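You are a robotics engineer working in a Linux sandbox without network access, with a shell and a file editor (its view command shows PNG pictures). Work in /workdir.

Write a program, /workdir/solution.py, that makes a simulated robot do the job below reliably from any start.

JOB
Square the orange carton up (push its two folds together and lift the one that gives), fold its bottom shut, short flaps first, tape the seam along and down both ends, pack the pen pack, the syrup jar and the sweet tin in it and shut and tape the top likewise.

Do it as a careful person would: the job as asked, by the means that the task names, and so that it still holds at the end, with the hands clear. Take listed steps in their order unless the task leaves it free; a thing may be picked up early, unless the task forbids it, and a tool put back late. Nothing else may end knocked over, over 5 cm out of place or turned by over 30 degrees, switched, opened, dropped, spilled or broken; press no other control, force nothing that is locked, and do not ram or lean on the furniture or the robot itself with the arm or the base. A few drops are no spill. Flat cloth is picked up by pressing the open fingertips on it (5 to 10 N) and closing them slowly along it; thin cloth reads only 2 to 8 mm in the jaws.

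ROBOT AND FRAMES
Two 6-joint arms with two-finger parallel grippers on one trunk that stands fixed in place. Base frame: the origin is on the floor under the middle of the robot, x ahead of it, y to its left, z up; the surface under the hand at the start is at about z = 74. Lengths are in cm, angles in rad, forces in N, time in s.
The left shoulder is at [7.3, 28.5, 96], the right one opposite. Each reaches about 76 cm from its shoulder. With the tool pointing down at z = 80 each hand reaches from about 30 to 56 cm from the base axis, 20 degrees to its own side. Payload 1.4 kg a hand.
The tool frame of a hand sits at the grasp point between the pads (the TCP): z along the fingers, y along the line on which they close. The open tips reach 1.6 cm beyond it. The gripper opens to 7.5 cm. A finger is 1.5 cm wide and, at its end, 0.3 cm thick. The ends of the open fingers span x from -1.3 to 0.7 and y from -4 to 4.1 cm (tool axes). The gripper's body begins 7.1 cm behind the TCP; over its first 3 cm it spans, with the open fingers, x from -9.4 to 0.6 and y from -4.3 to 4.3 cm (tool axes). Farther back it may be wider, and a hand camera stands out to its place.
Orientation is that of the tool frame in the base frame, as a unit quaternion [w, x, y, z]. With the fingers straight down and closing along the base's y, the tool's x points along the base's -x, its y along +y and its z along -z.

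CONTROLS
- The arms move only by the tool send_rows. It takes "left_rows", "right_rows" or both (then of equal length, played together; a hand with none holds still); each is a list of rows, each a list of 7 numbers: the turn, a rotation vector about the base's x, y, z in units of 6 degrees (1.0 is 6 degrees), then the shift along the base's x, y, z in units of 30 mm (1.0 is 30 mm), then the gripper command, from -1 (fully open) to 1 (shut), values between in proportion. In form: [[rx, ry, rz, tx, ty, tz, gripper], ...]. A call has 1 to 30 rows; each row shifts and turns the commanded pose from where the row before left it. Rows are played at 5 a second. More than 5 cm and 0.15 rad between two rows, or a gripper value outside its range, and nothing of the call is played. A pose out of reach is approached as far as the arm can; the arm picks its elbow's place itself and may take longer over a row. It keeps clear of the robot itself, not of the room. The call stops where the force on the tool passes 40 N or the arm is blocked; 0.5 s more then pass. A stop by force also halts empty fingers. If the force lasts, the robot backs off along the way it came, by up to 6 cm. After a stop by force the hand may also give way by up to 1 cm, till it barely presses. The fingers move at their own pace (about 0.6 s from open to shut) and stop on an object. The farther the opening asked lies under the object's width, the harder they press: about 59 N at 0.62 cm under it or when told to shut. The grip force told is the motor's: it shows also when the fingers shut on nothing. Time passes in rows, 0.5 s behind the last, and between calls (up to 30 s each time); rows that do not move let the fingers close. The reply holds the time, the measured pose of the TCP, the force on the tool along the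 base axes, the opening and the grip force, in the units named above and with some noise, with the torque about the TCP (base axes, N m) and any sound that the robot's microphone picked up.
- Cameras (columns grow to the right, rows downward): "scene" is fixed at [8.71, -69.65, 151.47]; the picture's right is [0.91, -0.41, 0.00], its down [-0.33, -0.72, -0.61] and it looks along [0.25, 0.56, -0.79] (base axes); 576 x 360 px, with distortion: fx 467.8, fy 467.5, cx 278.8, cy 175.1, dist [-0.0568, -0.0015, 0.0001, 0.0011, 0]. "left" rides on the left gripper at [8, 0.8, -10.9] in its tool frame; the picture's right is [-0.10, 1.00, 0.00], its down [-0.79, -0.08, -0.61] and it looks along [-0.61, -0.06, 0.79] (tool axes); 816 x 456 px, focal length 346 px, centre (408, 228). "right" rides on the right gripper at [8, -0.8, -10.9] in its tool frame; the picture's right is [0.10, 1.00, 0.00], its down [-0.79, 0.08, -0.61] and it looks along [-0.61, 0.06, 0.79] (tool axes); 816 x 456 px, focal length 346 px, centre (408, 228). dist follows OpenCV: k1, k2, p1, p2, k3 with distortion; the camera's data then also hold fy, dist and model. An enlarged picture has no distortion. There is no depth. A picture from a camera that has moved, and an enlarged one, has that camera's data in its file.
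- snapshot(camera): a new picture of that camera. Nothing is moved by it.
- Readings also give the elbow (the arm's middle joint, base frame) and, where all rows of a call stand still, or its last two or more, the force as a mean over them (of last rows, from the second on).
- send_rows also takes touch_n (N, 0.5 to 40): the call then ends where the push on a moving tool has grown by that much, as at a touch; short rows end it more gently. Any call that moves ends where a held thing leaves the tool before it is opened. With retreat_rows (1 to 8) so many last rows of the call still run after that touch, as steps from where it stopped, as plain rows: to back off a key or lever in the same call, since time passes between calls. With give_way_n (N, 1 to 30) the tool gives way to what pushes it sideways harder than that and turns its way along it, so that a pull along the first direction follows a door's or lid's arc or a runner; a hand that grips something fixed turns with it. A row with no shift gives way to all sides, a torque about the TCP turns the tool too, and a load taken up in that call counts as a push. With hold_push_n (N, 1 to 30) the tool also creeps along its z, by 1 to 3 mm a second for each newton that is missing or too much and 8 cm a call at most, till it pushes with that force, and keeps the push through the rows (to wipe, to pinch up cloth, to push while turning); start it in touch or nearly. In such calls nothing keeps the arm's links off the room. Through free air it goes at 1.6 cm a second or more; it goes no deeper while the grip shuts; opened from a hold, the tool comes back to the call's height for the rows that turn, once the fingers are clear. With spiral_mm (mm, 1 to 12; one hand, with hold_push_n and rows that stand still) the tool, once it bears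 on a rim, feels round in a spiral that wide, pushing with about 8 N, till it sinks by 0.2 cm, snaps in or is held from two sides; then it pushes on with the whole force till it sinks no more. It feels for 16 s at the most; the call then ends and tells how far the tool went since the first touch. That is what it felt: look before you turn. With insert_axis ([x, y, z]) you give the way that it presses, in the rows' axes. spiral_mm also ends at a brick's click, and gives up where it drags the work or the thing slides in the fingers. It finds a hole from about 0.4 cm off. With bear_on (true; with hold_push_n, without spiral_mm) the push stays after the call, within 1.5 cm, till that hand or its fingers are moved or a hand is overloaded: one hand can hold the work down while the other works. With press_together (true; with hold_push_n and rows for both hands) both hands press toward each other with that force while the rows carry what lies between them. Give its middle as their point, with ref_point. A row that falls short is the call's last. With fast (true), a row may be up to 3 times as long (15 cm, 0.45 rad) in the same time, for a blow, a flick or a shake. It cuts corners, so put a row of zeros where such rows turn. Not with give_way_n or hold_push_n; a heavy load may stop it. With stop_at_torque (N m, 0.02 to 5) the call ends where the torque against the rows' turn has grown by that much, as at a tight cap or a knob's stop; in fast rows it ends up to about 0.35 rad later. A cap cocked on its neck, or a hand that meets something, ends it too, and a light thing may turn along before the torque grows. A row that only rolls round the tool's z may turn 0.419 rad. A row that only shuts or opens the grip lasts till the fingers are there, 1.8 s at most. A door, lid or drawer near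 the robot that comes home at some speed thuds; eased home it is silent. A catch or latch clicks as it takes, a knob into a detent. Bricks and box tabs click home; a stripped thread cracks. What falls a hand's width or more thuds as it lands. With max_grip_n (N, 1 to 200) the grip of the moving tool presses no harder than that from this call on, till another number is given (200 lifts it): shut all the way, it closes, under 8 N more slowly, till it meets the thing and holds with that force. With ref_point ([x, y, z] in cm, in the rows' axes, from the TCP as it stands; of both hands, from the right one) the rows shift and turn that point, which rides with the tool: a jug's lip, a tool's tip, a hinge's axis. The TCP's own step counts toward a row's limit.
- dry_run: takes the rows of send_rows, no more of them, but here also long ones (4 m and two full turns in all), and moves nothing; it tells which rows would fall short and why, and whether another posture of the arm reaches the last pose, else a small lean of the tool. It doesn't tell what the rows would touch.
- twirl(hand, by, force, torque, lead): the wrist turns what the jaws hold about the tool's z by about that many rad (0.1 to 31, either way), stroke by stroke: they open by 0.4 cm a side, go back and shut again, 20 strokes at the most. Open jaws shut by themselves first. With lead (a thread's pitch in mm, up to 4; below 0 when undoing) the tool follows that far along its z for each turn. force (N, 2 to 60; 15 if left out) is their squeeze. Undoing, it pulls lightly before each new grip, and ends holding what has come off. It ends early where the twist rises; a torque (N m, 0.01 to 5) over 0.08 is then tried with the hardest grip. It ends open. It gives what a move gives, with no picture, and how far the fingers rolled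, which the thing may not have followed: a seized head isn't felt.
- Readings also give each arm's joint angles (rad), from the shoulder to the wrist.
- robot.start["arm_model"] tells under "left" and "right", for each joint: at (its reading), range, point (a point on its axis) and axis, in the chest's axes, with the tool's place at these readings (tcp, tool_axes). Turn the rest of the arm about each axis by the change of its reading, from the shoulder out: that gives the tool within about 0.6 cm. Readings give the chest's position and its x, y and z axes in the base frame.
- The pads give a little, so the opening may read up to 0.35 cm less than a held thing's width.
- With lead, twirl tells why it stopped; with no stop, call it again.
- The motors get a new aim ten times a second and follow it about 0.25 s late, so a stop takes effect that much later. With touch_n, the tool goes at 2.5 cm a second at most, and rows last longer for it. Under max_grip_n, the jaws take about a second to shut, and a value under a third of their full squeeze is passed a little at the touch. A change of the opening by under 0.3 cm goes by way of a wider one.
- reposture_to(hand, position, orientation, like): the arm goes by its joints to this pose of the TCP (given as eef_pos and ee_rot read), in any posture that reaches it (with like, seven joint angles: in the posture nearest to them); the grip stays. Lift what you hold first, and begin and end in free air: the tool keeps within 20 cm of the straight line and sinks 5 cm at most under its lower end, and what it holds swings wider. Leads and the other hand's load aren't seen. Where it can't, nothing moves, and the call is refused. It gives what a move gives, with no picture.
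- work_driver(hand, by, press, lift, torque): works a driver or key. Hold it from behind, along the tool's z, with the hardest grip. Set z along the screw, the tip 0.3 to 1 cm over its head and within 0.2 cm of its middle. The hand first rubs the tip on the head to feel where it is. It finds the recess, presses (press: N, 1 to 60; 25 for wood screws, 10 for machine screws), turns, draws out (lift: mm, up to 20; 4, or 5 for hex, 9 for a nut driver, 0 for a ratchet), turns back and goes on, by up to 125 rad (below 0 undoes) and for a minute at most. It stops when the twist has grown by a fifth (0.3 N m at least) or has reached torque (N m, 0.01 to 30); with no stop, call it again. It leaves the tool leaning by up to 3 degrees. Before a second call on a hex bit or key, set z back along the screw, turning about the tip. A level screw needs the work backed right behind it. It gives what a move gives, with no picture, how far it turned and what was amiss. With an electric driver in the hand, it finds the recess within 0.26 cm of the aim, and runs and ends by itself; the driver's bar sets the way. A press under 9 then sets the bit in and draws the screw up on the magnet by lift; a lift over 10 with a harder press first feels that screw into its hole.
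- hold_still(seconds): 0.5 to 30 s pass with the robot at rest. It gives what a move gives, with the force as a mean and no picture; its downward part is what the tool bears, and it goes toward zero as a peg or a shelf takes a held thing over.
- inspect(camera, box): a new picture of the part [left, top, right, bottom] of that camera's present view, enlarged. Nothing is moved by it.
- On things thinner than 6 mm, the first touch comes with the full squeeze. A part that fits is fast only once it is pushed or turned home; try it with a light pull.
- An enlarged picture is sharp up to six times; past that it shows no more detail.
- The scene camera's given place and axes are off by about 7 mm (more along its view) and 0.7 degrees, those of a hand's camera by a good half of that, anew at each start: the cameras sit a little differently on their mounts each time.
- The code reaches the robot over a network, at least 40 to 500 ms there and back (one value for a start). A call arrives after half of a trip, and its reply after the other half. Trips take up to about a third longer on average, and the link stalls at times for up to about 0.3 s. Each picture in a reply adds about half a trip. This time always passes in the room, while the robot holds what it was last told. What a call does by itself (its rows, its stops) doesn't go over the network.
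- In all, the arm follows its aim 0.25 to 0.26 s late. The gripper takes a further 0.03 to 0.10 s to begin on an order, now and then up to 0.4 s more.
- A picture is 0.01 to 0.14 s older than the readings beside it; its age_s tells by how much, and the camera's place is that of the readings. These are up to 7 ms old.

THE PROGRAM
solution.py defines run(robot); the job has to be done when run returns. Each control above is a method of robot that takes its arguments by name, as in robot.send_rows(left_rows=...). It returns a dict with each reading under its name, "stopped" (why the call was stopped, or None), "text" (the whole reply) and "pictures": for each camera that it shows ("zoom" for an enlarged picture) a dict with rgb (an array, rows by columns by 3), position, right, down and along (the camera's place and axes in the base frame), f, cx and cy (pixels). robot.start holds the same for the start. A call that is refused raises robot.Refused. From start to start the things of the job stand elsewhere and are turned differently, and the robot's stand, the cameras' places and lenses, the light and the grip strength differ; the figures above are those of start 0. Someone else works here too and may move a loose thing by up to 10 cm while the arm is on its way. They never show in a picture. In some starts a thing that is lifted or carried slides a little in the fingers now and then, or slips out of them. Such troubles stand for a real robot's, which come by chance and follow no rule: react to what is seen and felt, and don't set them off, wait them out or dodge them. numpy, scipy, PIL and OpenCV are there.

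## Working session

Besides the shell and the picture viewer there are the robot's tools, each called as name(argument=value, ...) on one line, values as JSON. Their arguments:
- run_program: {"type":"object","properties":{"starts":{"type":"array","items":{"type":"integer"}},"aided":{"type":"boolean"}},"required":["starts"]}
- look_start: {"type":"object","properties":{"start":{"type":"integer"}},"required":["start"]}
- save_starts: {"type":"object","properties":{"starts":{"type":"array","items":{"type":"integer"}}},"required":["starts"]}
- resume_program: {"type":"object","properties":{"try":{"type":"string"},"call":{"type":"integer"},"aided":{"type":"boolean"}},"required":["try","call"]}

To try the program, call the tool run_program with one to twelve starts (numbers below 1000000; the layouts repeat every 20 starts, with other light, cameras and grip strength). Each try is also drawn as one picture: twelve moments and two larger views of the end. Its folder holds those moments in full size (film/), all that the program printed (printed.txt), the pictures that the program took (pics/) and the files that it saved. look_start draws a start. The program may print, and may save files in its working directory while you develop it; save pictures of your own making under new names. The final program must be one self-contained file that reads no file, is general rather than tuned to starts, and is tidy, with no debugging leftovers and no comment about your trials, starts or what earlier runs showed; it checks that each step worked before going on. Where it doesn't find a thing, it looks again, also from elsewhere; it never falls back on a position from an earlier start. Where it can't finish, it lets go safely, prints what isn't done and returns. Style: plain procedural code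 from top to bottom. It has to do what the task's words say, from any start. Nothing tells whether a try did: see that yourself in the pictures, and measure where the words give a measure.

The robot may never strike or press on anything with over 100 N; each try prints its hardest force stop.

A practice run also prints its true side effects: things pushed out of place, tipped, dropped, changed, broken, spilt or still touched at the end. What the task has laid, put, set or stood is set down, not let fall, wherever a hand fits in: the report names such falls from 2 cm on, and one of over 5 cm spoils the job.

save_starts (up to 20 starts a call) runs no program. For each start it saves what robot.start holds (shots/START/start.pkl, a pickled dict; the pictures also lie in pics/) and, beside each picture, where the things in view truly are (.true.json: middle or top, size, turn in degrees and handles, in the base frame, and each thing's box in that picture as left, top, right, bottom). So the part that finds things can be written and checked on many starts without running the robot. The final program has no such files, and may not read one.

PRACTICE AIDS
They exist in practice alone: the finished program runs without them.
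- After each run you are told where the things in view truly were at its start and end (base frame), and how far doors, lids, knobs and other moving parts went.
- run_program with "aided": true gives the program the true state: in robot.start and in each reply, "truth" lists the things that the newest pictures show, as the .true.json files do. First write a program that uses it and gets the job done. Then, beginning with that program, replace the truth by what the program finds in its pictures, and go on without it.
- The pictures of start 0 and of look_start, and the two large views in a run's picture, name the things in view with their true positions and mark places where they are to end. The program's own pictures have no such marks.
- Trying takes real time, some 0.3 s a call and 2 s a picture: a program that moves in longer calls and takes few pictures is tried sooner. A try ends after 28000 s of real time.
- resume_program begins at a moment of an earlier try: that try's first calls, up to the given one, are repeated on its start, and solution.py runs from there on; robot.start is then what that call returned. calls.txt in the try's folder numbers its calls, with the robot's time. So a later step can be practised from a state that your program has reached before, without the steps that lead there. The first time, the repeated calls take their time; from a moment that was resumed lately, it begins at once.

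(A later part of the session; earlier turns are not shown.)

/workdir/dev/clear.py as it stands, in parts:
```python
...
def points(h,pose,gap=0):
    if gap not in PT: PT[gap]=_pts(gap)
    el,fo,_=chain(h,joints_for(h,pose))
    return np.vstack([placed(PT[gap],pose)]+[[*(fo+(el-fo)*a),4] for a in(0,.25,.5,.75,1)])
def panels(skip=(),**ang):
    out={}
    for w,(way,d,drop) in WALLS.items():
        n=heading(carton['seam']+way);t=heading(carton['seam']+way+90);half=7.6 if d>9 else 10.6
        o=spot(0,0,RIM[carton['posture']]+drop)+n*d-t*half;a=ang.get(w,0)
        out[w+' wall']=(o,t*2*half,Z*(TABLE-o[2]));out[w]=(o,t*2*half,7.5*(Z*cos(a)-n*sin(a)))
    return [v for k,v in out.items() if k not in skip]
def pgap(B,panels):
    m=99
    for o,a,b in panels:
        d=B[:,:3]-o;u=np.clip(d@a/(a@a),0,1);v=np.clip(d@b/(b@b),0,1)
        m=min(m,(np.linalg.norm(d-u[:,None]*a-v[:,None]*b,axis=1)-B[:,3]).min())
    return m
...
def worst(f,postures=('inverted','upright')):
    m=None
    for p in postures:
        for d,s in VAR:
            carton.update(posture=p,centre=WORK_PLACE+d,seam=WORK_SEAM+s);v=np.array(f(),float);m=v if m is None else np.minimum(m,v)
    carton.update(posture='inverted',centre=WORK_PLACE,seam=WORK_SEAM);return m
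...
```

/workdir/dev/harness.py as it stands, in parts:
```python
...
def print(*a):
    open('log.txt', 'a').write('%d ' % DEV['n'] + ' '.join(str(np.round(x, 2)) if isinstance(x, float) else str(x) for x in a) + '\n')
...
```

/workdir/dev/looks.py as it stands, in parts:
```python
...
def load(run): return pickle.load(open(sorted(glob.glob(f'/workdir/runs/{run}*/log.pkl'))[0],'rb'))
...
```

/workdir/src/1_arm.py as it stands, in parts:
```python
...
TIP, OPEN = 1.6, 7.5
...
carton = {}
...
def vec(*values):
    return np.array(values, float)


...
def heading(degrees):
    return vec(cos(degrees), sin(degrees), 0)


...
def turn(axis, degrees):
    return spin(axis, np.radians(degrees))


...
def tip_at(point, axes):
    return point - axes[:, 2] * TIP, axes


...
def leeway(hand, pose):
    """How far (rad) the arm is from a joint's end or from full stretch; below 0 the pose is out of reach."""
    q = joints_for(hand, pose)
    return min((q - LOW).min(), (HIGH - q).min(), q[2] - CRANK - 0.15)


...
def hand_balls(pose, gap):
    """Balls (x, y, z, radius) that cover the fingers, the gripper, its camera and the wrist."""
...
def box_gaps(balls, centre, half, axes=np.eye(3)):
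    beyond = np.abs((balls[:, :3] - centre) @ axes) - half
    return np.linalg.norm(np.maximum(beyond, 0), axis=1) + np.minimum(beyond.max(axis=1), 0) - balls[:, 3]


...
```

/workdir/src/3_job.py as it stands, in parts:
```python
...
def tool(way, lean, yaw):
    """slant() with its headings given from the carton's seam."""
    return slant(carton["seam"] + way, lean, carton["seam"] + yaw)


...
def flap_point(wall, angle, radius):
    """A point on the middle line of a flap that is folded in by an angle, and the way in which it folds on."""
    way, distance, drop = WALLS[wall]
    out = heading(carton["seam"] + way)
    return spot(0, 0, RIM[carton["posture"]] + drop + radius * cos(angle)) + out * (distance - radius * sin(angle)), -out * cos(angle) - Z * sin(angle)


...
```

run_program(starts=[0,5,6,19,4], aided=true)

```text
start 0: the program ran to its end; ended at 376 s after 214 calls; force stops 0; side effects: none; picture: runs/067_start0/film.png
truly, at the start (base frame, cm): orange carton middle [31.5, -17.5, 74.2], turned -90.0 degrees; pen pack middle [38.4, 0.1, 75.1], turned -3.0 degrees; orange carton inside top [26.5, -17.5, 81.8], turned -90.0 degrees; syrup jar middle [19.3, 6.8, 75.9], turned 12.0 degrees; sweet tin middle [32.1, 18.5, 75.4], turned 17.0 degrees; orange carton back wall middle [31.5, -32.5, 75.1], turned to 178.0 degrees (shut 90.0, open 0.0); orange carton left bottom flap middle [22.5, -14.5, 74.8], turned to 0.0 degrees (shut 90.0, open 0.0); orange carton left wall middle [31.5, -14.5, 74.8], turned to 2.0 degrees (shut 90.0, open 0.0); orange carton back bottom flap middle [22.1, -32.5, 75.1], turned to 0.0 degrees (shut 90.0, open 0.0); orange carton right wall middle [31.5, -35.5, 74.4], turned to 2.0 degrees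 (shut 90.0, open 0.0); orange carton back top flap middle [40.9, -32.5, 75.1], turned to 0.0 degrees (shut 90.0, open 0.0); orange carton front bottom flap middle [22.1, -17.5, 74.2], turned to 0.0 degrees (shut 90.0, open 0.0); orange carton front top flap middle [40.9, -17.5, 74.2], turned to 0.0 degrees (shut 90.0, open 0.0); orange carton left top flap middle [40.5, -14.5, 74.8], turned to 0.0 degrees (shut 90.0, open 0.0); orange carton right bottom flap middle [22.5, -35.5, 74.4], turned to -0.0 degrees (shut 90.0, open 0.0); orange carton right top flap middle [40.5, -35.5, 74.4], turned to -0.0 degrees (shut 90.0, open 0.0)
truly, at the end (base frame, cm): orange carton middle [42.7, 10.5, 87.1], turned 157.0 degrees; pen pack middle [45.3, 20.0, 75.1], turned 1.0 degrees; orange carton inside top [39.7, 3.4, 92.1], turned 157.0 degrees; syrup jar middle [55.6, 17.0, 75.9], turned 97.0 degrees; sweet tin middle [30.1, 19.8, 75.4], turned 20.0 degrees; orange carton right bottom flap middle [33.0, 6.1, 91.8], turned to 97.5 degrees (shut 90.0, open 0.0); orange carton back bottom flap middle [37.1, -0.8, 95.3], turned to 46.4 degrees (shut 90.0, open 0.0); orange carton right wall middle [29.6, 7.8, 87.1], turned to 87.4 degrees (shut 90.0, open 0.0); orange carton front bottom flap middle [41.7, 8.1, 95.5], turned to 43.3 degrees (shut 90.0, open 0.0); orange carton back wall middle [36.1, -3.4, 87.1], turned to 92.6 degrees (shut 90.0, open 0.0); orange carton left bottom flap middle [45.8, 1.0, 92.2], turned to 92.0 degrees (shut 90.0, open 0.0); orange carton right top flap middle [29.6, 7.8, 78.2], turned to 0.0 degrees (shut 90.0, open 0.0); orange carton back top flap middle [36.1, -3.4, 77.8], turned to -0.1 degrees (shut 90.0, open 0.0); orange carton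 left wall middle [49.2, -0.7, 87.1], turned to 87.4 degrees (shut 90.0, open 0.0); orange carton front top flap middle [42.7, 10.4, 77.8], turned to 1.3 degrees (shut 90.0, open 0.0); orange carton left top flap middle [49.2, -0.7, 78.2], turned to 0.0 degrees (shut 90.0, open 0.0)
truly, parts that move: orange carton back wall turns from 90 (shut) to 0 (open) degrees: 178 at the start, 53.1 to 178 on the way, 92.6 at the end; orange carton left bottom flap turns from 90 (shut) to 0 (open) degrees: 0 at the start, 0 to 172 on the way, 92 at the end; orange carton left wall turns from 90 (shut) to 0 (open) degrees: 2 at the start, 2 to 126.9 on the way, 87.4 at the end; orange carton back bottom flap turns from 90 (shut) to 0 (open) degrees: 0 at the start, 0 to 90.5 on the way, 46.4 at the end; orange carton right wall turns from 90 (shut) to 0 (open) degrees: 2 at the start, 2 to 126.9 on the way, 87.4 at the end; orange carton back top flap turns from 90 (shut) to 0 (open) degrees: 0 at the start, -0.8 to 2.1 on the way, -0.1 at the end; orange carton front bottom flap turns from 90 (shut) to 0 (open) degrees: 0 at the start, -7.5 to 87.4 on the way, 43.3 at the end; orange carton front top flap turns from 90 (shut) to 0 (open) degrees: 0 at the start, 0 to 7.5 on the way, 1.3 at the end

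start 5: the program ran to its end; ended at 378 s after 167 calls; force stops 0; side effects: none; picture: runs/067_start5/film.png
truly, at the start (base frame, cm): orange carton middle [48.9, -13.7, 74.2], turned -81.0 degrees; pen pack middle [61.1, 6.4, 75.1], turned -178.0 degrees; orange carton inside top [44.0, -14.5, 81.8], turned -81.0 degrees; syrup jar middle [50.7, 20.3, 75.9], turned 130.0 degrees; sweet tin middle [47.5, 2.7, 75.4], turned -25.0 degrees; orange carton front bottom flap middle [39.7, -15.2, 74.2], turned to 0.0 degrees (shut 90.0, open 0.0); orange carton left bottom flap middle [39.6, -12.2, 74.8], turned to 0.0 degrees (shut 90.0, open 0.0); orange carton back bottom flap middle [42.1, -30.0, 75.1], turned to 0.0 degrees (shut 90.0, open 0.0); orange carton left wall middle [48.5, -10.7, 74.8], turned to 2.0 degrees (shut 90.0, open 0.0); orange carton back wall middle [51.3, -28.5, 75.1], turned to 178.0 degrees (shut 90.0, open 0.0); orange carton right wall middle [51.8, -31.5, 74.4], turned to 2.0 degrees (shut 90.0, open 0.0); orange carton left top flap middle [57.3, -9.3, 74.8], turned to 0.0 degrees (shut 90.0, open 0.0); orange carton front top flap middle [58.2, -12.2, 74.2], turned to 0.0 degrees (shut 90.0, open 0.0); orange carton back top flap middle [60.6, -27.0, 75.1], turned to 0.0 degrees (shut 90.0, open 0.0); red tape gun middle [47.9, -56.4, 76.9], turned -21.0 degrees
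truly, at the end (base frame, cm): orange carton middle [43.8, 8.2, 87.1], turned 160.0 degrees; pen pack middle [36.0, 20.0, 75.1], turned -179.0 degrees; syrup jar middle [50.7, 20.3, 75.9], turned 130.0 degrees; sweet tin middle [58.0, 16.3, 75.4], turned -5.0 degrees; orange carton right bottom flap middle [29.1, 5.9, 96.1], turned to 1.4 degrees (shut 90.0, open 0.0); orange carton back bottom flap middle [34.3, -3.7, 96.5], turned to 1.3 degrees (shut 90.0, open 0.0); orange carton right wall middle [29.0, 5.9, 87.1], turned to 71.2 degrees (shut 90.0, open 0.0); orange carton back wall middle [34.3, -3.8, 87.1], turned to 108.8 degrees (shut 90.0, open 0.0); orange carton front bottom flap middle [43.8, 8.3, 96.5], turned to -1.4 degrees (shut 90.0, open 0.0); orange carton left bottom flap middle [48.5, -1.1, 96.1], turned to 11.2 degrees (shut 90.0, open 0.0); orange carton right top flap middle [29.1, 5.9, 78.2], turned to 0.2 degrees (shut 90.0, open 0.0); orange carton back top flap middle [34.3, -3.7, 77.8], turned to 1.0 degrees (shut 90.0, open 0.0); orange carton left wall middle [49.0, -1.5, 87.1], turned to 71.2 degrees (shut 90.0, open 0.0); orange carton front top flap middle [43.8, 8.2, 77.8], turned to 0.2 degrees (shut 90.0, open 0.0); orange carton left top flap middle [49.0, -1.5, 78.2], turned to 0.0 degrees (shut 90.0, open 0.0)
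truly, parts that move: orange carton front bottom flap turns from 90 (shut) to 0 (open) degrees: 0 at the start, -5.8 to 0.7 on the way, -1.4 at the end; orange carton left bottom flap turns from 90 (shut) to 0 (open) degrees: 0 at the start, 0 to 25 on the way, 11.2 at the end; orange carton back bottom flap turns from 90 (shut) to 0 (open) degrees: 0 at the start, 0 to 2 on the way, 1.3 at the end; orange carton left wall turns from 90 (shut) to 0 (open) degrees: 2 at the start, 2 to 127.3 on the way, 71.2 at the end; orange carton back wall turns from 90 (shut) to 0 (open) degrees: 178 at the start, 52.7 to 178 on the way, 108.8 at the end; orange carton right wall turns from 90 (shut) to 0 (open) degrees: 2 at the start, 2 to 127.3 on the way, 71.2 at the end; orange carton left top flap turns from 90 (shut) to 0 (open) degrees: 0 at the start, 0 to 0 on the way, 0 at the end; orange carton front top flap turns from 90 (shut) to 0 (open) degrees: 0 at the start, 0 to 0.6 on the way, 0.2 at the end

start 6: the program ran to its end; ended at 420 s after 225 calls; force stops 0; side effects: none; picture: runs/067_start6/film.png
truly, at the start (base frame, cm): pen pack middle [59.3, 13.6, 75.1], turned -83.0 degrees; orange carton inside top [37.9, -21.3, 81.8], turned -102.0 degrees; syrup jar middle [34.2, 9.0, 75.9], turned 12.0 degrees; sweet tin middle [57.2, -6.3, 75.4], turned -74.0 degrees; orange carton left bottom flap middle [34.6, -17.5, 74.8], turned to 0.0 degrees (shut 90.0, open 0.0); orange carton front bottom flap middle [33.6, -20.3, 74.2], turned to 0.0 degrees (shut 90.0, open 0.0); orange carton back bottom flap middle [30.4, -35.0, 75.1], turned to 0.0 degrees (shut 90.0, open 0.0); orange carton left wall middle [43.4, -19.4, 74.8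], turned to 2.0 degrees (shut 90.0, open 0.0); orange carton back wall middle [39.5, -37.0, 75.1], turned to 178.0 degrees (shut 90.0, open 0.0); orange carton right bottom flap middle [30.1, -38.0, 74.4], turned to -0.0 degrees (shut 90.0, open 0.0); orange carton right wall middle [38.9, -39.9, 74.4], turned to 2.0 degrees (shut 90.0, open 0.0); orange carton left top flap middle [52.2, -21.3, 74.8], turned to 0.0 degrees (shut 90.0, open 0.0); orange carton front top flap middle [51.9, -24.4, 74.2], turned to 0.0 degrees (shut 90.0, open 0.0); orange carton back top flap middle [48.7, -39.0, 75.1], turned to 0.0 degrees (shut 90.0, open 0.0); orange carton right top flap middle [47.7, -41.9, 74.4], turned to -0.0 degrees (shut 90.0, open 0.0)
truly, at the end (base frame, cm): orange carton middle [44.4, 12.6, 87.1], turned 157.0 degrees; pen pack middle [42.1, 20.9, 75.1], turned -1.0 degrees; orange carton inside top [41.4, 5.5, 92.1], turned 157.0 degrees; syrup jar middle [30.3, 20.7, 75.9], turned 26.0 degrees; sweet tin middle [58.1, 20.5, 75.4], turned -49.0 degrees; orange carton right bottom flap middle [34.7, 8.1, 92.5], turned to 87.7 degrees (shut 90.0, open 0.0); orange carton back bottom flap middle [38.0, -1.2, 96.5], turned to 2.5 degrees (shut 90.0, open 0.0); orange carton right wall middle [31.3, 9.7, 87.1], turned to 87.4 degrees (shut 90.0, open 0.0); orange carton front bottom flap middle [44.4, 12.5, 96.5], turned to 1.2 degrees (shut 90.0, open 0.0); orange carton back wall middle [37.9, -1.4, 87.1], turned to 92.6 degrees (shut 90.0, open 0.0); orange carton right top flap middle [31.3, 9.7, 78.2], turned to 0.1 degrees (shut 90.0, open 0.0); orange carton left bottom flap middle [47.5, 3.1, 92.2], turned to 91.4 degrees (shut 90.0, open 0.0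); orange carton back top flap middle [37.9, -1.3, 77.8], turned to 1.1 degrees (shut 90.0, open 0.0); orange carton left wall middle [51.0, 1.5, 87.1], turned to 87.4 degrees (shut 90.0, open 0.0); orange carton front top flap middle [44.4, 12.5, 77.8], turned to 0.3 degrees (shut 90.0, open 0.0); orange carton left top flap middle [51.0, 1.5, 78.2], turned to 0.0 degrees (shut 90.0, open 0.0)
truly, parts that move: orange carton left bottom flap turns from 90 (shut) to 0 (open) degrees: 0 at the start, 0 to 172 on the way, 91.4 at the end; orange carton front bottom flap turns from 90 (shut) to 0 (open) degrees: 0 at the start, -7.5 to 13.5 on the way, 1.2 at the end; orange carton back bottom flap turns from 90 (shut) to 0 (open) degrees: 0 at the start, -0.9 to 8.3 on the way, 2.5 at the end; orange carton left wall turns from 90 (shut) to 0 (open) degrees: 2 at the start, 2 to 133.5 on the way, 87.4 at the end; orange carton back wall turns from 90 (shut) to 0 (open) degrees: 178 at the start, 46.5 to 178 on the way, 92.6 at the end; orange carton right bottom flap turns from 90 (shut) to 0 (open) degrees: -0 at the start, -0 to 171.4 on the way, 87.7 at the end; orange carton right wall turns from 90 (shut) to 0 (open) degrees: 2 at the start, 2 to 133.5 on the way, 87.4 at the end; orange carton left top flap turns from 90 (shut) to 0 (open) degrees: 0 at the start, 0 to 0 on the way, 0 at the end

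start 19: the program ran to its end; ended at 260 s after 145 calls; force stops 0; side effects: none; picture: runs/067_start19/film.png
truly, at the start (base frame, cm): pen pack middle [52.9, 9.7, 75.1], turned 44.0 degrees; orange carton inside top [28.9, -26.3, 81.8], turned -70.0 degrees; syrup jar middle [43.1, -7.9, 75.9], turned -151.0 degrees; sweet tin middle [33.7, 2.4, 75.4], turned -41.0 degrees; orange carton back bottom flap middle [29.7, -41.9, 75.1], turned to 0.0 degrees (shut 90.0, open 0.0); orange carton back wall middle [38.6, -38.7, 75.1], turned to 178.0 degrees (shut 90.0, open 0.0); orange carton front bottom flap middle [24.7, -27.8, 74.2], turned to 0.0 degrees (shut 90.0, open 0.0); orange carton left bottom flap middle [24.1, -24.8, 74.8], turned to 0.0 degrees (shut 90.0, open 0.0); orange carton left wall middle [32.5, -21.8, 74.8], turned to 2.0 degrees (shut 90.0, open 0.0); orange carton back top flap middle [47.4, -35.6, 75.1], turned to 0.0 degrees (shut 90.0, open 0.0); orange carton front top flap middle [42.4, -21.4, 74.2], turned to 0.0 degrees (shut 90.0, open 0.0); orange carton left top flap middle [41.0, -18.7, 74.8], turned to 0.0 degrees (shut 90.0, open 0.0); red tape gun middle [40.1, -66.9, 76.9], turned 15.0 degrees; leaflet middle [71.0, -39.1, 87.3], turned -83.0 degrees
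truly, at the end (base frame, cm): orange carton middle [41.5, 9.3, 87.1], turned 156.0 degrees; pen pack middle [41.9, 20.5, 75.1], turned 0.0 degrees; syrup jar middle [29.7, 20.3, 75.9], turned -128.0 degrees; sweet tin middle [58.1, 20.4, 75.4], turned -6.0 degrees; orange carton right bottom flap middle [28.3, 6.7, 96.1], turned to 1.4 degrees (shut 90.0, open 0.0); orange carton back bottom flap middle [34.5, -4.4, 96.5], turned to 0.4 degrees (shut 90.0, open 0.0); orange carton right wall middle [28.2, 6.7, 87.1], turned to 86.9 degrees (shut 90.0, open 0.0); orange carton front bottom flap middle [41.5, 9.3, 96.5], turned to -1.4 degrees (shut 90.0, open 0.0); orange carton back wall middle [34.5, -4.5, 87.1], turned to 93.1 degrees (shut 90.0, open 0.0); orange carton left bottom flap middle [45.7, -0.9, 95.4], turned to 36.6 degrees (shut 90.0, open 0.0); orange carton right top flap middle [28.3, 6.7, 78.2], turned to 0.2 degrees (shut 90.0, open 0.0); orange carton left wall middle [47.8, -2.0, 87.1], turned to 86.9 degrees (shut 90.0, open 0.0); orange carton back top flap middle [34.6, -4.4, 77.8], turned to 1.3 degrees (shut 90.0, open 0.0); orange carton front top flap middle [41.5, 9.2, 77.8], turned to 0.1 degrees (shut 90.0, open 0.0); orange carton left top flap middle [47.8, -2.0, 78.2], turned to 0.0 degrees (shut 90.0, open 0.0)
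truly, parts that move: orange carton back bottom flap turns from 90 (shut) to 0 (open) degrees: 0 at the start, 0 to 0.4 on the way, 0.4 at the end; orange carton back wall turns from 90 (shut) to 0 (open) degrees: 178 at the start, 49.8 to 178 on the way, 93.1 at the end; orange carton front bottom flap turns from 90 (shut) to 0 (open) degrees: 0 at the start, -5.3 to 0.3 on the way, -1.4 at the end; orange carton left bottom flap turns from 90 (shut) to 0 (open) degrees: 0 at the start, 0 to 74.2 on the way, 36.6 at the end; orange carton left wall turns from 90 (shut) to 0 (open) degrees: 2 at the start, 2 to 130.2 on the way, 86.9 at the end; orange carton back top flap turns from 90 (shut) to 0 (open) degrees: 0 at the start, -0.5 to 1.3 on the way, 1.3 at the end; orange carton front top flap turns from 90 (shut) to 0 (open) degrees: 0 at the start, 0 to 0.8 on the way, 0.1 at the end; orange carton left top flap turns from 90 (shut) to 0 (open) degrees: 0 at the start, 0 to 0 on the way, 0 at the end

start 4: the program ran to its end; ended at 399 s after 238 calls; force stops 0; side effects: none; picture: runs/067_start4/film.png
truly, at the start (base frame, cm): orange carton middle [39.0, -9.3, 74.2], turned -95.0 degrees; pen pack middle [37.7, 11.9, 75.1], turned -137.0 degrees; orange carton inside top [34.1, -8.8, 81.8], turned -95.0 degrees; syrup jar middle [63.6, 18.1, 75.9], turned -62.0 degrees; sweet tin middle [55.0, 23.4, 75.4], turned 67.0 degrees; orange carton left bottom flap middle [30.3, -5.5, 74.8], turned to 0.0 degrees (shut 90.0, open 0.0); orange carton front bottom flap middle [29.7, -8.5, 74.2], turned to 0.0 degrees (shut 90.0, open 0.0); orange carton left wall middle [39.3, -6.2, 74.8], turned to 2.0 degrees (shut 90.0, open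 0.0); orange carton back bottom flap middle [28.4, -23.4, 75.1], turned to 0.0 degrees (shut 90.0, open 0.0); orange carton right bottom flap middle [28.6, -26.4, 74.4], turned to -0.0 degrees (shut 90.0, open 0.0); orange carton back wall middle [37.8, -24.2, 75.1], turned to 178.0 degrees (shut 90.0, open 0.0); orange carton left top flap middle [48.2, -7.0, 74.8], turned to 0.0 degrees (shut 90.0, open 0.0); orange carton right wall middle [37.5, -27.2, 74.4], turned to 2.0 degrees (shut 90.0, open 0.0); orange carton front top flap middle [48.4, -10.0, 74.2], turned to 0.0 degrees (shut 90.0, open 0.0); orange carton back top flap middle [47.1, -25.0, 75.1], turned to 0.0 degrees (shut 90.0, open 0.0); orange carton right top flap middle [46.5, -27.9, 74.4], turned to -0.0 degrees (shut 90.0, open 0.0)
truly, at the end (base frame, cm): orange carton middle [42.4, 9.5, 87.4], turned 158.0 degrees; pen pack middle [40.8, 23.7, 75.1], turned 2.0 degrees; orange carton inside top [39.3, 2.1, 91.9], turned 158.0 degrees; syrup jar middle [50.5, 17.6, 75.9], turned -67.0 degrees; sweet tin middle [55.0, 23.4, 75.4], turned 67.0 degrees; orange carton right bottom flap middle [32.5, 4.6, 91.7], turned to 92.0 degrees (shut 90.0, open 0.0); orange carton back bottom flap middle [36.7, -2.4, 94.8], turned to 45.5 degrees (shut 90.0, open 0.0); orange carton right wall middle [29.3, 6.4, 86.6], turned to 87.4 degrees (shut 90.0, open 0.0); orange carton front bottom flap middle [40.9, 6.5, 95.4], turned to 46.9 degrees (shut 90.0, open 0.0); orange carton back wall middle [36.1, -4.5, 86.4], turned to 92.6 degrees (shut 90.0, open 0.0); orange carton left bottom flap middle [45.4, -0.2, 92.1], turned to 93.1 degrees (shut 90.0, open 0.0); orange carton back top flap middle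 [35.1, -7.5, 79.4], turned to -72.0 degrees (shut 90.0, open 0.0); orange carton right top flap middle [31.1, 6.3, 78.0], turned to 23.3 degrees (shut 90.0, open 0.0); orange carton left wall middle [49.1, -1.5, 87.2], turned to 87.4 degrees (shut 90.0, open 0.0); orange carton front top flap middle [42.8, 9.9, 78.1], turned to 0.9 degrees (shut 90.0, open 0.0); orange carton left top flap middle [49.5, -1.0, 78.2], turned to 1.6 degrees (shut 90.0, open 0.0)
truly, parts that move: orange carton left bottom flap turns from 90 (shut) to 0 (open) degrees: 0 at the start, 0 to 172 on the way, 93.1 at the end; orange carton front bottom flap turns from 90 (shut) to 0 (open) degrees: 0 at the start, -7.7 to 90.4 on the way, 46.9 at the end; orange carton left wall turns from 90 (shut) to 0 (open) degrees: 2 at the start, 2 to 132.3 on the way, 87.4 at the end; orange carton back bottom flap turns from 90 (shut) to 0 (open) degrees: 0 at the start, -6.3 to 90.4 on the way, 45.5 at the end; orange carton right bottom flap turns from 90 (shut) to 0 (open) degrees: -0 at the start, -0 to 172 on the way, 92 at the end; orange carton back wall turns from 90 (shut) to 0 (open) degrees: 178 at the start, 47.7 to 178 on the way, 92.6 at the end; orange carton left top flap turns from 90 (shut) to 0 (open) degrees: 0 at the start, 0 to 5.1 on the way, 1.6 at the end; orange carton right wall turns from 90 (shut) to 0 (open) degrees: 2 at the start, 2 to 132.3 on the way, 87.4 at the end
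```

```bash
cd /workdir && ./lg "" "grip|clamp|held|^[0-9] " | cut -c1-1500
```

```text
#### runs/067_start0
39 == 2 63s 05:11:40|42 fla [31.5 -25. ] |48 fla [37.5 -11.4] se-1|57 down 0 -0.19 36.7|58 pushed 0.02 36.34|59 lifted 15 1.38 11.29|67 tub [36.6 -7.2] se-1 sh8
67 == 3 130s 05:13:00|75 inv [39.4 1. ] se-24 sh-4
75 == 4 152s 05:13:34|86 folded 10.0|90 inv [38. 2.3] se-21 sh13 fa14 ne1 le-2|97 inv [39.9 1. ] se-25 sh7 fa14 ne1 le-1|108 folded 10.0|112 inv [39. 1.6] se-25 sh6 fa26 ne1 le-2|123 folded 10.0|127 inv [38. 2.3] se-24 sh5 fa33 ne1 le-1|138 folded 6.73|142 inv [37.5 2.6] se-25 sh3 fa55 ne1 le-2|145 pinched 1.15 16.1|150 inv [37.5 2.3] se-22 sh3 fa128 ne1 le-1|157 inv [40.1 1. ] se-26 sh3 fa92 ne1 le2|168 folded 6.03|172 inv [39.7 1.5] se-28 sh3 fa92 ne43 le1|176 pinched 0.84 2.9|178 Trying again to fold the near flap: the fingers did not pinch the near flap.|184 inv [39.2 2.8] se-22 sh3 fa92 ne98 le1|195 folded 5.97|199 inv [39.3 2.9] se-23 sh3 fa92 ne98 le43 ri1|210 folded 10.0|214 inv [39.4 3.5] se-23 sh3 fa92 ne98 le43 ri46
214 == end 375s 05:18:28|
#### runs/067_start19
41 == 2 73s 05:12:19|44 fla [36.1 -31.6] se20|51 fla [38.3 -11.2] se2|60 down 0 -0.16 36.71|61 pushed 0.06 36.22|62 lifted 15 1.73 11.56|70 tub [37.5 -6.1] se2 sh5
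70 == 3 141s 05:13:54|78 inv [39.8 1.4] se-26 sh-5
78 == 4 164s 05:14:27|89 folded 10.0|93 inv [38.8 2.4] se-27 sh6 fa22 ne1 le-2|104 folded 10.0|108 inv [37.8 3.2] se-26 sh4 fa30 ne1 le-1|115 inv [40. 1.2] se-25 sh5 fa30 ne1|126 folded 10.0|130 inv [39. 2.] se-24 sh5 fa32 ne1 le-2|141 folded 10.0|145 inv [38. 2.4] se-24 sh3 fa37 ne1 le-1|145 EXC Defeat(several tries to fold the far flap failed) [experiment:1108, steps:1072, fold_flaps:945, attempt:908]|
#### runs/067_start4
29 == 2 48s 05:11:25|32 fla [38.3 -16.8] se-5|38 fla [38.2 -11. ] |47 down 0 -0.05 36.28|48 pushed 0.38 35.61|49 lifted 15 1.14 10.68|57 tub [37.5 -5.3] se6 sh6
57 == 3 111s 05:12:40|65 inv [40.2 0.9] se-18 sh13
65 == 4 133s 05:13:06|72 inv [40.1 1.3] se-24 sh6|83 folded 10.0|87 inv [39.6 1.8] se-23 sh6 fa26 ne2 le-2|98 folded 10.0|102 inv [39.5 1.9] se-22 sh4 fa33 ne1 le-2|113 folded 4.66|117 inv [39.8 1.8] se-22 sh3 fa51 ne1 le-2|120 pinched 1.15 19.1|125 inv [26.9 -9.2] se-40 sh-2 fa108 ne1 le-4 ri-6|126 ! [travel] {right hand out of reach, approached as far as the arm can: "row 16 (row 16: the arm would meet the robots body; short by 0.6 cm and 0.017 rad)"}|126 Trying again to stand the carton at the work place: row 16 (row 16: the arm would meet the robots body; short by 0.6 cm and 0.017 rad).|135 inv [25.1 -10.5] se-33 sh2 fa106 ne1 le-1 ri-2|136 ! [travel] {right hand out of reach, approached as far as the arm can: "row 13 (row 13: the arm would meet the robots body; short by 1.7 cm and 0.035 rad)"}|136 Trying again to stand the carton at the work place: row 13 (row 13: the arm would meet the robots body; short by 1.7 cm and 0.035 rad).|149 inv [24.4 -10.1] se-30 sh3 fa111 ne1 le-1 ri-2|159 inv [25. -9.3] se-31 sh3 fa109 ne1 le-1 ri-2|160 ! [travel] {right hand out of reach, approached as far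 as the arm can: "row 10 (row 10: the arm would meet the robots body; short by 0.9 cm and 0.017 rad)"}|160 Trying again to stand the carton at the work place: row 10 (row 10: the arm would meet the robots body; short by 0.9 cm and 0.017 rad).|164 ! [back_off] {hardest press of base, trunk or arm so far: 33 N}|165 ! [travel] {hardest press of base, trunk or arm so far: 33 N}|166 ! [put_in_p
238 == end 399s 05:19:32|
#### runs/067_start5
29 == 2 58s 05:11:33|32 fla [50.1 -21.1] se9|38 fla [38.4 -11.1] se1|47 down 0 -0.17 37.15|48 pushed 0.04 36.78|49 lifted 15 1.59 11.9|57 tub [37. -5.7] se4 sh10
57 == 3 133s 05:13:04|65 inv [40. 0.8] se-20 sh-3 ne1
65 == 4 158s 05:13:45|76 folded 8.48|80 inv [35.5 -1. ] sh26 fa1 ne1 le-1|87 inv [40.5 0.9] se-24 sh10 fa1 ne1 le-1 ri1|94 inv [39.6 0.9] se-25 sh6 fa1 ne1 le-1 ri2|105 folded 8.23|109 inv [34.5 -1.1] se2 sh28 fa2 ne1 le-1 ri1|116 inv [40.4 0.9] se-25 sh9 fa1 ne1 le1 ri1|123 inv [39.5 1. ] se-25 sh6 fa1 ne1 le1 ri1|134 folded 10.0|138 inv [38.4 2.6] se-20 sh21 fa9 ne1 le-1 ri1|145 inv [39.5 1. ] se-26 sh8 fa9 ne1 le-1 ri1|152 inv [39.5 1. ] se-26 sh5 fa9 ne1 ri1|163 folded 10.0|167 inv [39. 2.2] se-20 sh19 fa11 ne1 le-1 ri1|167 EXC Defeat(several tries to fold the far flap failed) [experiment:1108, steps:1072, fold_flaps:945, attempt:908]|
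#### runs/067_start6
39 == 2 71s 05:11:51|42 fla [41.2 -29.6] se-12|49 fla [38.7 -11.8] |58 down 0 -0.08 36.26|59 pushed 0.21 35.82|60 lifted 15 0.9 9.42|68 tub [39.1 -6.6] se-9 sh6
68 == 3 141s 05:13:28|76 inv [39.7 1.1] se-19 sh13 ne1 le2
76 == 4 166s 05:14:11|83 inv [40. 1.2] se-23 sh7 ne1 le2|94 folded 10.0|98 inv [39.3 1.6] se-24 sh5 fa29 ne2 le-2|109 folded 3.57|113 inv [39.4 1.5] se-24 sh3 fa49 ne2 le-2|116 pinched 1.3 21.3|121 inv [39.6 0.6] se-19 sh3 fa108 ne1 le-1|132 folded 5.56|136 inv [39.7 1.2] se-27 sh3 fa93 ne52 le-1 ri-1|139 pinched 1.0 3.3|144 inv [39. 2.2] se-23 sh3 fa92 ne94 le-1 ri-1|155 folded 10.0|159 inv [39.8 7.6] se-16 sh3 fa92 ne88 le1 ri1|166 inv [40.1 0.8] se-26 sh3 fa92 ne88 le2 ri1|177 folded 10.0|181 inv [41.3 6.5] se-21 sh2 fa92 ne88 le1 ri2|188 inv [40.2 0.9] se-25 sh3 fa92 ne88 le2 ri2|199 folded 10.0|203 inv [41. 6.5] se-18 sh2 fa92 ne88 le1 ri2|210 inv [40. 0.8] se-26 sh3 fa92 ne88 le2 ri2|221 folded 10.0|225 inv [41.1 5.6] se-23 sh3 fa91 ne88 le1 ri2|225 EXC Defeat(several tries to fold the left flap failed) [experiment:1108, steps:1072, fold_flaps:945, attempt:908]|
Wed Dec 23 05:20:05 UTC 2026
```

```bash
cd /workdir && cat > dev/rel.py <<'E'
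# rel.py run from to : tips relative to the carton as last located
import sys,pickle,glob,numpy as np
from scipy.spatial.transform import Rotation
np.set_printoptions(precision=1,suppress=True,linewidth=220)
d=pickle.load(open(sorted(glob.glob('/workdir/runs/%s*/log.pkl'%sys.argv[1]))[0],'rb'))
c=[l['true'] for l in d['looks'] if 'true' in l and l['n']<=int(sys.argv[2])][-1]
T=Rotation.from_euler('z',c['seam'],degrees=True).as_matrix();o=c['centre']+[0,0,{'inverted':92.65,'upright':85.45}.get(c['posture'],74)]
for r in d['log']:
    if int(sys.argv[2])<=r['n']<=int(sys.argv[3]) and r['control']=='send_rows':
        s=[]
        for h in ('left','right'):
            w,x,y,z=r[h+'_ee_rot'];R=Rotation.from_quat([x,y,z,w]).as_matrix()
            s.append(f"{h[0]}{(np.array(r[h+'_eef_pos'])+R[:,2]*1.6-o)@T} F{np.round(np.array(r[h+'_ft_force'])@T).astype(int)}")
        print(r['n'],*[' '.join(x.split()) for x in s])
E
./py dev/rel.py 067_start6 144 157; ./py dev/rel.py 067_start0 184 196
```

```text
145 l[-0.4 11.4 10.6] F[-7 -4 -3] r[ 0.2 -11.8 -1.4] F[0 0 1]
146 l[-0.1 8.4 5.4] F[3 2 1] r[-0. -8.4 -1.7] F[-4 -4 -2]
147 l[0.1 7.9 5.2] F[ 5 4 -1] r[-0.1 -8.4 -1.7] F[-1 -3 0]
148 l[0.1 7.4 5.2] F[-2 3 -1] r[-0. -8.4 -1.7] F[1 2 1]
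149 l[0.1 7. 5. ] F[3 8 3] r[-0. -8.4 -1.7] F[ 1 -3 1]
150 l[0.3 6.7 4.3] F[ 4 11 4] r[-0. -8.5 -1.6] F[-1 -9 0]
151 l[0.5 6.9 2.7] F[-7 9 0] r[-0.1 -8.6 -1.7] F[ 0 -8 0]
152 l[0.4 6.8 0.7] F[ 1 13 6] r[-0.2 -8.9 -1.8] F[ -1 -11 0]
153 l[0.4 6.5 0.6] F[ 0 13 11] r[-0.2 -9.3 -2. ] F[ 5 -3 3]
154 l[0.4 6.2 0.5] F[ 0 12 16] r[-0.2 -9.6 -2.1] F[ 1 -6 3]
155 l[0.4 6.1 0.5] F[-3 11 16] r[-0.2 -9.8 -2.1] F[-2 -6 2]
156 l[0. 4.6 9.4] F[-1 0 -5] r[ -0.2 -12. -1.8] F[1 3 1]
157 l[-18.6 2.1 11.2] F[ 3 -1 3] r[ -1.7 -20.9 10.5] F[-2 0 0]
185 l[-0.3 11.3 10.3] F[-8 -4 -5] r[ 0.6 -11.3 -1. ] F[-2 -1 0]
186 l[-0.1 8.7 5.3] F[7 4 2] r[ 0.2 -8.2 -1.5] F[-1 -4 -1]
187 l[0.2 8.1 5.2] F[3 3 1] r[ 0.2 -8.2 -1.5] F[ 0 -4 0]
188 l[0.2 7.4 5.1] F[-5 0 -3] r[ 0.3 -7.9 -1.5] F[-1 -4 0]
189 l[0.2 7. 4.8] F[-5 3 -1] r[ 0.3 -7.9 -1.4] F[-2 -6 -1]
190 l[0.3 6. 4.4] F[5 8 5] r[ 0.3 -7.9 -1.4] F[-3 -8 -1]
191 l[0.3 4.7 3.7] F[3 6 5] r[ 0.3 -7.9 -1.4] F[ 0 -6 1]
192 l[0.3 4. 2.9] F[-4 3 3] r[ 0.3 -7.9 -1.4] F[ 0 -6 0]
193 l[0.3 3.3 1.8] F[-3 3 4] r[ 0.3 -7.9 -1.4] F[-1 -5 0]
194 l[0.3 3.1 0.6] F[1 2 7] r[ 0.3 -7.8 -1.4] F[ 0 -2 1]
195 l[ 0.3 3. -0.2] F[0 1 7] r[ 0.3 -7.8 -1.4] F[-4 -5 -1]
196 l[-0.2 4.4 9.7] F[-2 -2 -2] r[ 0.4 -11.1 -1.5] F[1 2 0]
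```

```bash
cd /workdir && ./py dev/rel.py 067_start4 117 123; ./py dev/rel.py 067_start0 142 148;  ./py dev/rel.py 067_start0 172 179; cat > /tmp/b.py <<'E'
from clear import *
for w,h in (('near','left'),('far','right'),('near','right'),('far','left')):
  res=[]
  for way in (90,-90):
   for yaw in (90,-90):
    for lean in range(0,80,8):
      for tilt in (0,5,10,15):
        for across in (0,):
          def P(r):
            A=turn(heading(carton['seam']+90),-tilt)@tool(way,lean,yaw);return tip_at(flap_point(w,0,r)[0]+heading(carton['seam']+90)*across,A)
          lw=worst(lambda:[leeway(h,P(5.5)),leeway(h,P(9.5))],('inverted',));g=pgap(points(h,P(5.5),OPEN),panels([w]))
          res.append((round(min(min(lw)*10,g,2)-tilt/20,2),way,yaw,lean,tilt,*np.round(lw,2).tolist(),round(g,1)))
  print(w,h,*[[float(v) for v in r] for r in sorted(res)[::-1][:4]],sep='\n  ')
E
./py /tmp/b.py
```

```text
118 l[-19.1 2.8 10.9] F[-2 0 -1] r[11.1 -2.2 9.5] F[-6 -6 -5]
119 l[-19.1 2.8 10.9] F[-1 0 -1] r[10.1 -2.3 -3.8] F[0 1 3]
120 l[-19.1 2.8 11. ] F[-2 1 -1] r[10.1 -2.3 -4.1] F[-5 -5 2]
121 l[-19.1 2.8 11. ] F[ 0 1 -2] r[ 8.9 -2.2 -3.5] F[-8 -9 -2]
122 l[-19.1 2.8 11. ] F[-1 0 0] r[10.4 -2.1 8.6] F[-4 -6 -7]
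123 l[-19.8 2.9 10.8] F[ 1 -1 2] r[ -1.4 -20. 10.4] F[4 3 1]
143 l[-17.1 2.1 10.9] F[-1 0 -2] r[10.9 -2.3 9.7] F[-2 -2 0]
144 l[-17.1 2.1 10.9] F[-2 1 -1] r[ 9.7 -2.3 -3.6] F[-1 1 5]
145 l[-17.1 2.1 10.9] F[ 0 1 -1] r[ 9.9 -2.3 -4.3] F[-3 -7 1]
146 l[-17.1 2.1 10.9] F[-1 0 -1] r[ 9.1 -2.1 -3.2] F[-1 2 0]
147 l[-17.1 2.1 10.9] F[-1 0 -1] r[10.3 -1.6 9.4] F[-2 -2 -4]
148 l[-17.1 2. 10.9] F[-2 2 -1] r[ 0.6 -19.9 10.6] F[3 4 3]
173 l[-10.8 2. 8.7] F[-1 -1 1] r[ -0.6 -19.8 10.6] F[1 1 1]
174 l[-10.1 2.1 -3.6] F[0 1 5] r[ -0.6 -19.8 10.6] F[1 0 1]
175 l[-10.3 2.2 -3.8] F[7 0 1] r[ -0.6 -19.8 10.6] F[ 0 1 -1]
176 l[-10.4 2.1 -3.8] F[0 0 4] r[ -0.6 -19.8 10.6] F[ 0 0 -1]
177 l[-9. 1.9 -3.7] F[ 4 -1 1] r[ -0.6 -19.8 10.6] F[0 1 0]
178 l[-10.3 1.8 8.4] F[-5 -1 -4] r[ -0.6 -19.8 10.6] F[ 0 -1 -1]
179 l[-10.3 1.8 8.4] F[ 0 -1 -1] r[ -0.6 -19.8 10.6] F[ 0 -1 -1]
near
  left
  [1.35, -90.0, -90.0, 16.0, 10.0, 0.35, 0.19, 6.0]
  [1.34, -90.0, -90.0, 8.0, 10.0, 0.35, 0.18, 5.6]
  [1.31, -90.0, 90.0, 24.0, 10.0, 0.21, 0.18, 2.4]
  [1.25, -90.0, 90.0, 24.0, 15.0, 0.2, 0.2, 2.6]
far
  right
  [2.0, 90.0, 90.0, 48.0, 0.0, 0.75, 0.53, 2.8]
  [1.79, 90.0, 90.0, 56.0, 0.0, 0.81, 0.81, 1.8]
  [1.75, 90.0, 90.0, 48.0, 5.0, 0.86, 0.67, 2.5]
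  [1.75, 90.0, 90.0, 40.0, 5.0, 0.61, 0.33, 3.6]
near
  right
  [2.0, 90.0, 90.0, 48.0, 0.0, 0.99, 0.98, 2.8]
  [2.0, 90.0, 90.0, 40.0, 0.0, 0.93, 0.77, 3.9]
  [2.0, 90.0, 90.0, 32.0, 0.0, 0.71, 0.54, 4.7]
  [2.0, 90.0, 90.0, 24.0, 0.0, 0.45, 0.25, 5.2]
far
  left
  [-11.44, -90.0, 90.0, 24.0, 15.0, -0.88, -1.07, 1.0]
  [-11.46, -90.0, 90.0, 16.0, 15.0, -0.88, -1.07, 1.9]
  [-11.53, -90.0, 90.0, 32.0, 15.0, -0.91, -1.08, 0.6]
  [-11.58, -90.0, 90.0, 8.0, 15.0, -0.88, -1.08, 3.0]
```

```bash
cd /workdir && cat > /tmp/b.py <<'E'
from clear import *
for w,h,yaw in (('near','left',0),('left','left',-90)):
  res=[]
  for lean in range(15,62,7):
      for roll in (-45,-35,-25,-15,0,15):
          def A(): return turn(heading(carton['seam']+yaw),-roll)@tool(yaw,lean,yaw)
          def f():
              Ps=[tip_at(flap_point(w,a,r)[0],A()) for a,r in((-19,11),(-35,6.3),(0,5),(45,5),(88,5),(-110,4.2),(-170,1.5))]
              return [min(leeway(h,p) for p in Ps[1:]),leeway(h,Ps[0]),min(box_gaps(hand_balls(p,OPEN),vec(0,0,90),vec(15,45,2)).min() for p in Ps)]
          lw=worst(f);g=min(pgap(points(h,tip_at(flap_point(w,a,5)[0],A()),4),panels([w,w+' wall'],**({} if w=='near' else dict(far=90,near=90)))) for a in(0,45,70))
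          B=points(h,tip_at(flap_point(w,-170,1.5)[0],A()),6);g2=pgap(B[B[:,2]>94],panels())
          res.append((round(min(lw[0]*10,g,lw[2]-2,g2*3,3)-abs(roll)/30,2),lean,roll,*np.round(lw,2).tolist(),round(g,1),round(g2,1)))
  print(w,h,*[[float(v) for v in r] for r in sorted(res)[::-1][:7]],sep='\n  ')
E
./py /tmp/b.py
```

```text
near
  left
  [-2.53, 15.0, 0.0, 0.35, 0.15, -0.53, 4.1, 0.1]
  [-3.37, 15.0, 15.0, 0.43, 0.23, -0.87, 1.7, 0.1]
  [-3.37, 15.0, -15.0, 0.14, -0.08, -0.87, 1.7, 0.1]
  [-3.94, 22.0, 0.0, 0.48, 0.27, -1.94, 3.9, 0.4]
  [-4.3, 15.0, -25.0, -0.03, -0.24, -1.47, 0.2, 0.0]
  [-4.32, 43.0, 0.0, 0.28, 0.61, -2.32, 3.6, 0.0]
  [-4.54, 50.0, 0.0, 0.15, 0.54, -2.54, 3.7, 0.5]
left
  left
  [0.3, 22.0, -15.0, 0.16, -0.14, 15.77, 1.5, 0.3]
  [0.14, 29.0, -15.0, 0.06, -0.3, 16.23, 1.5, 0.5]
  [-0.04, 29.0, -25.0, 0.09, 0.1, 14.16, 1.4, 0.3]
  [-0.32, 15.0, -15.0, 0.23, -0.04, 15.32, 1.6, 0.1]
  [-0.66, 15.0, -25.0, 0.26, 0.27, 13.44, 1.4, 0.1]
  [-0.83, 22.0, -25.0, 0.18, 0.19, 13.77, 1.4, 0.0]
  [-0.97, 36.0, -25.0, -0.01, -0.0, 14.6, 1.4, 0.0]
```

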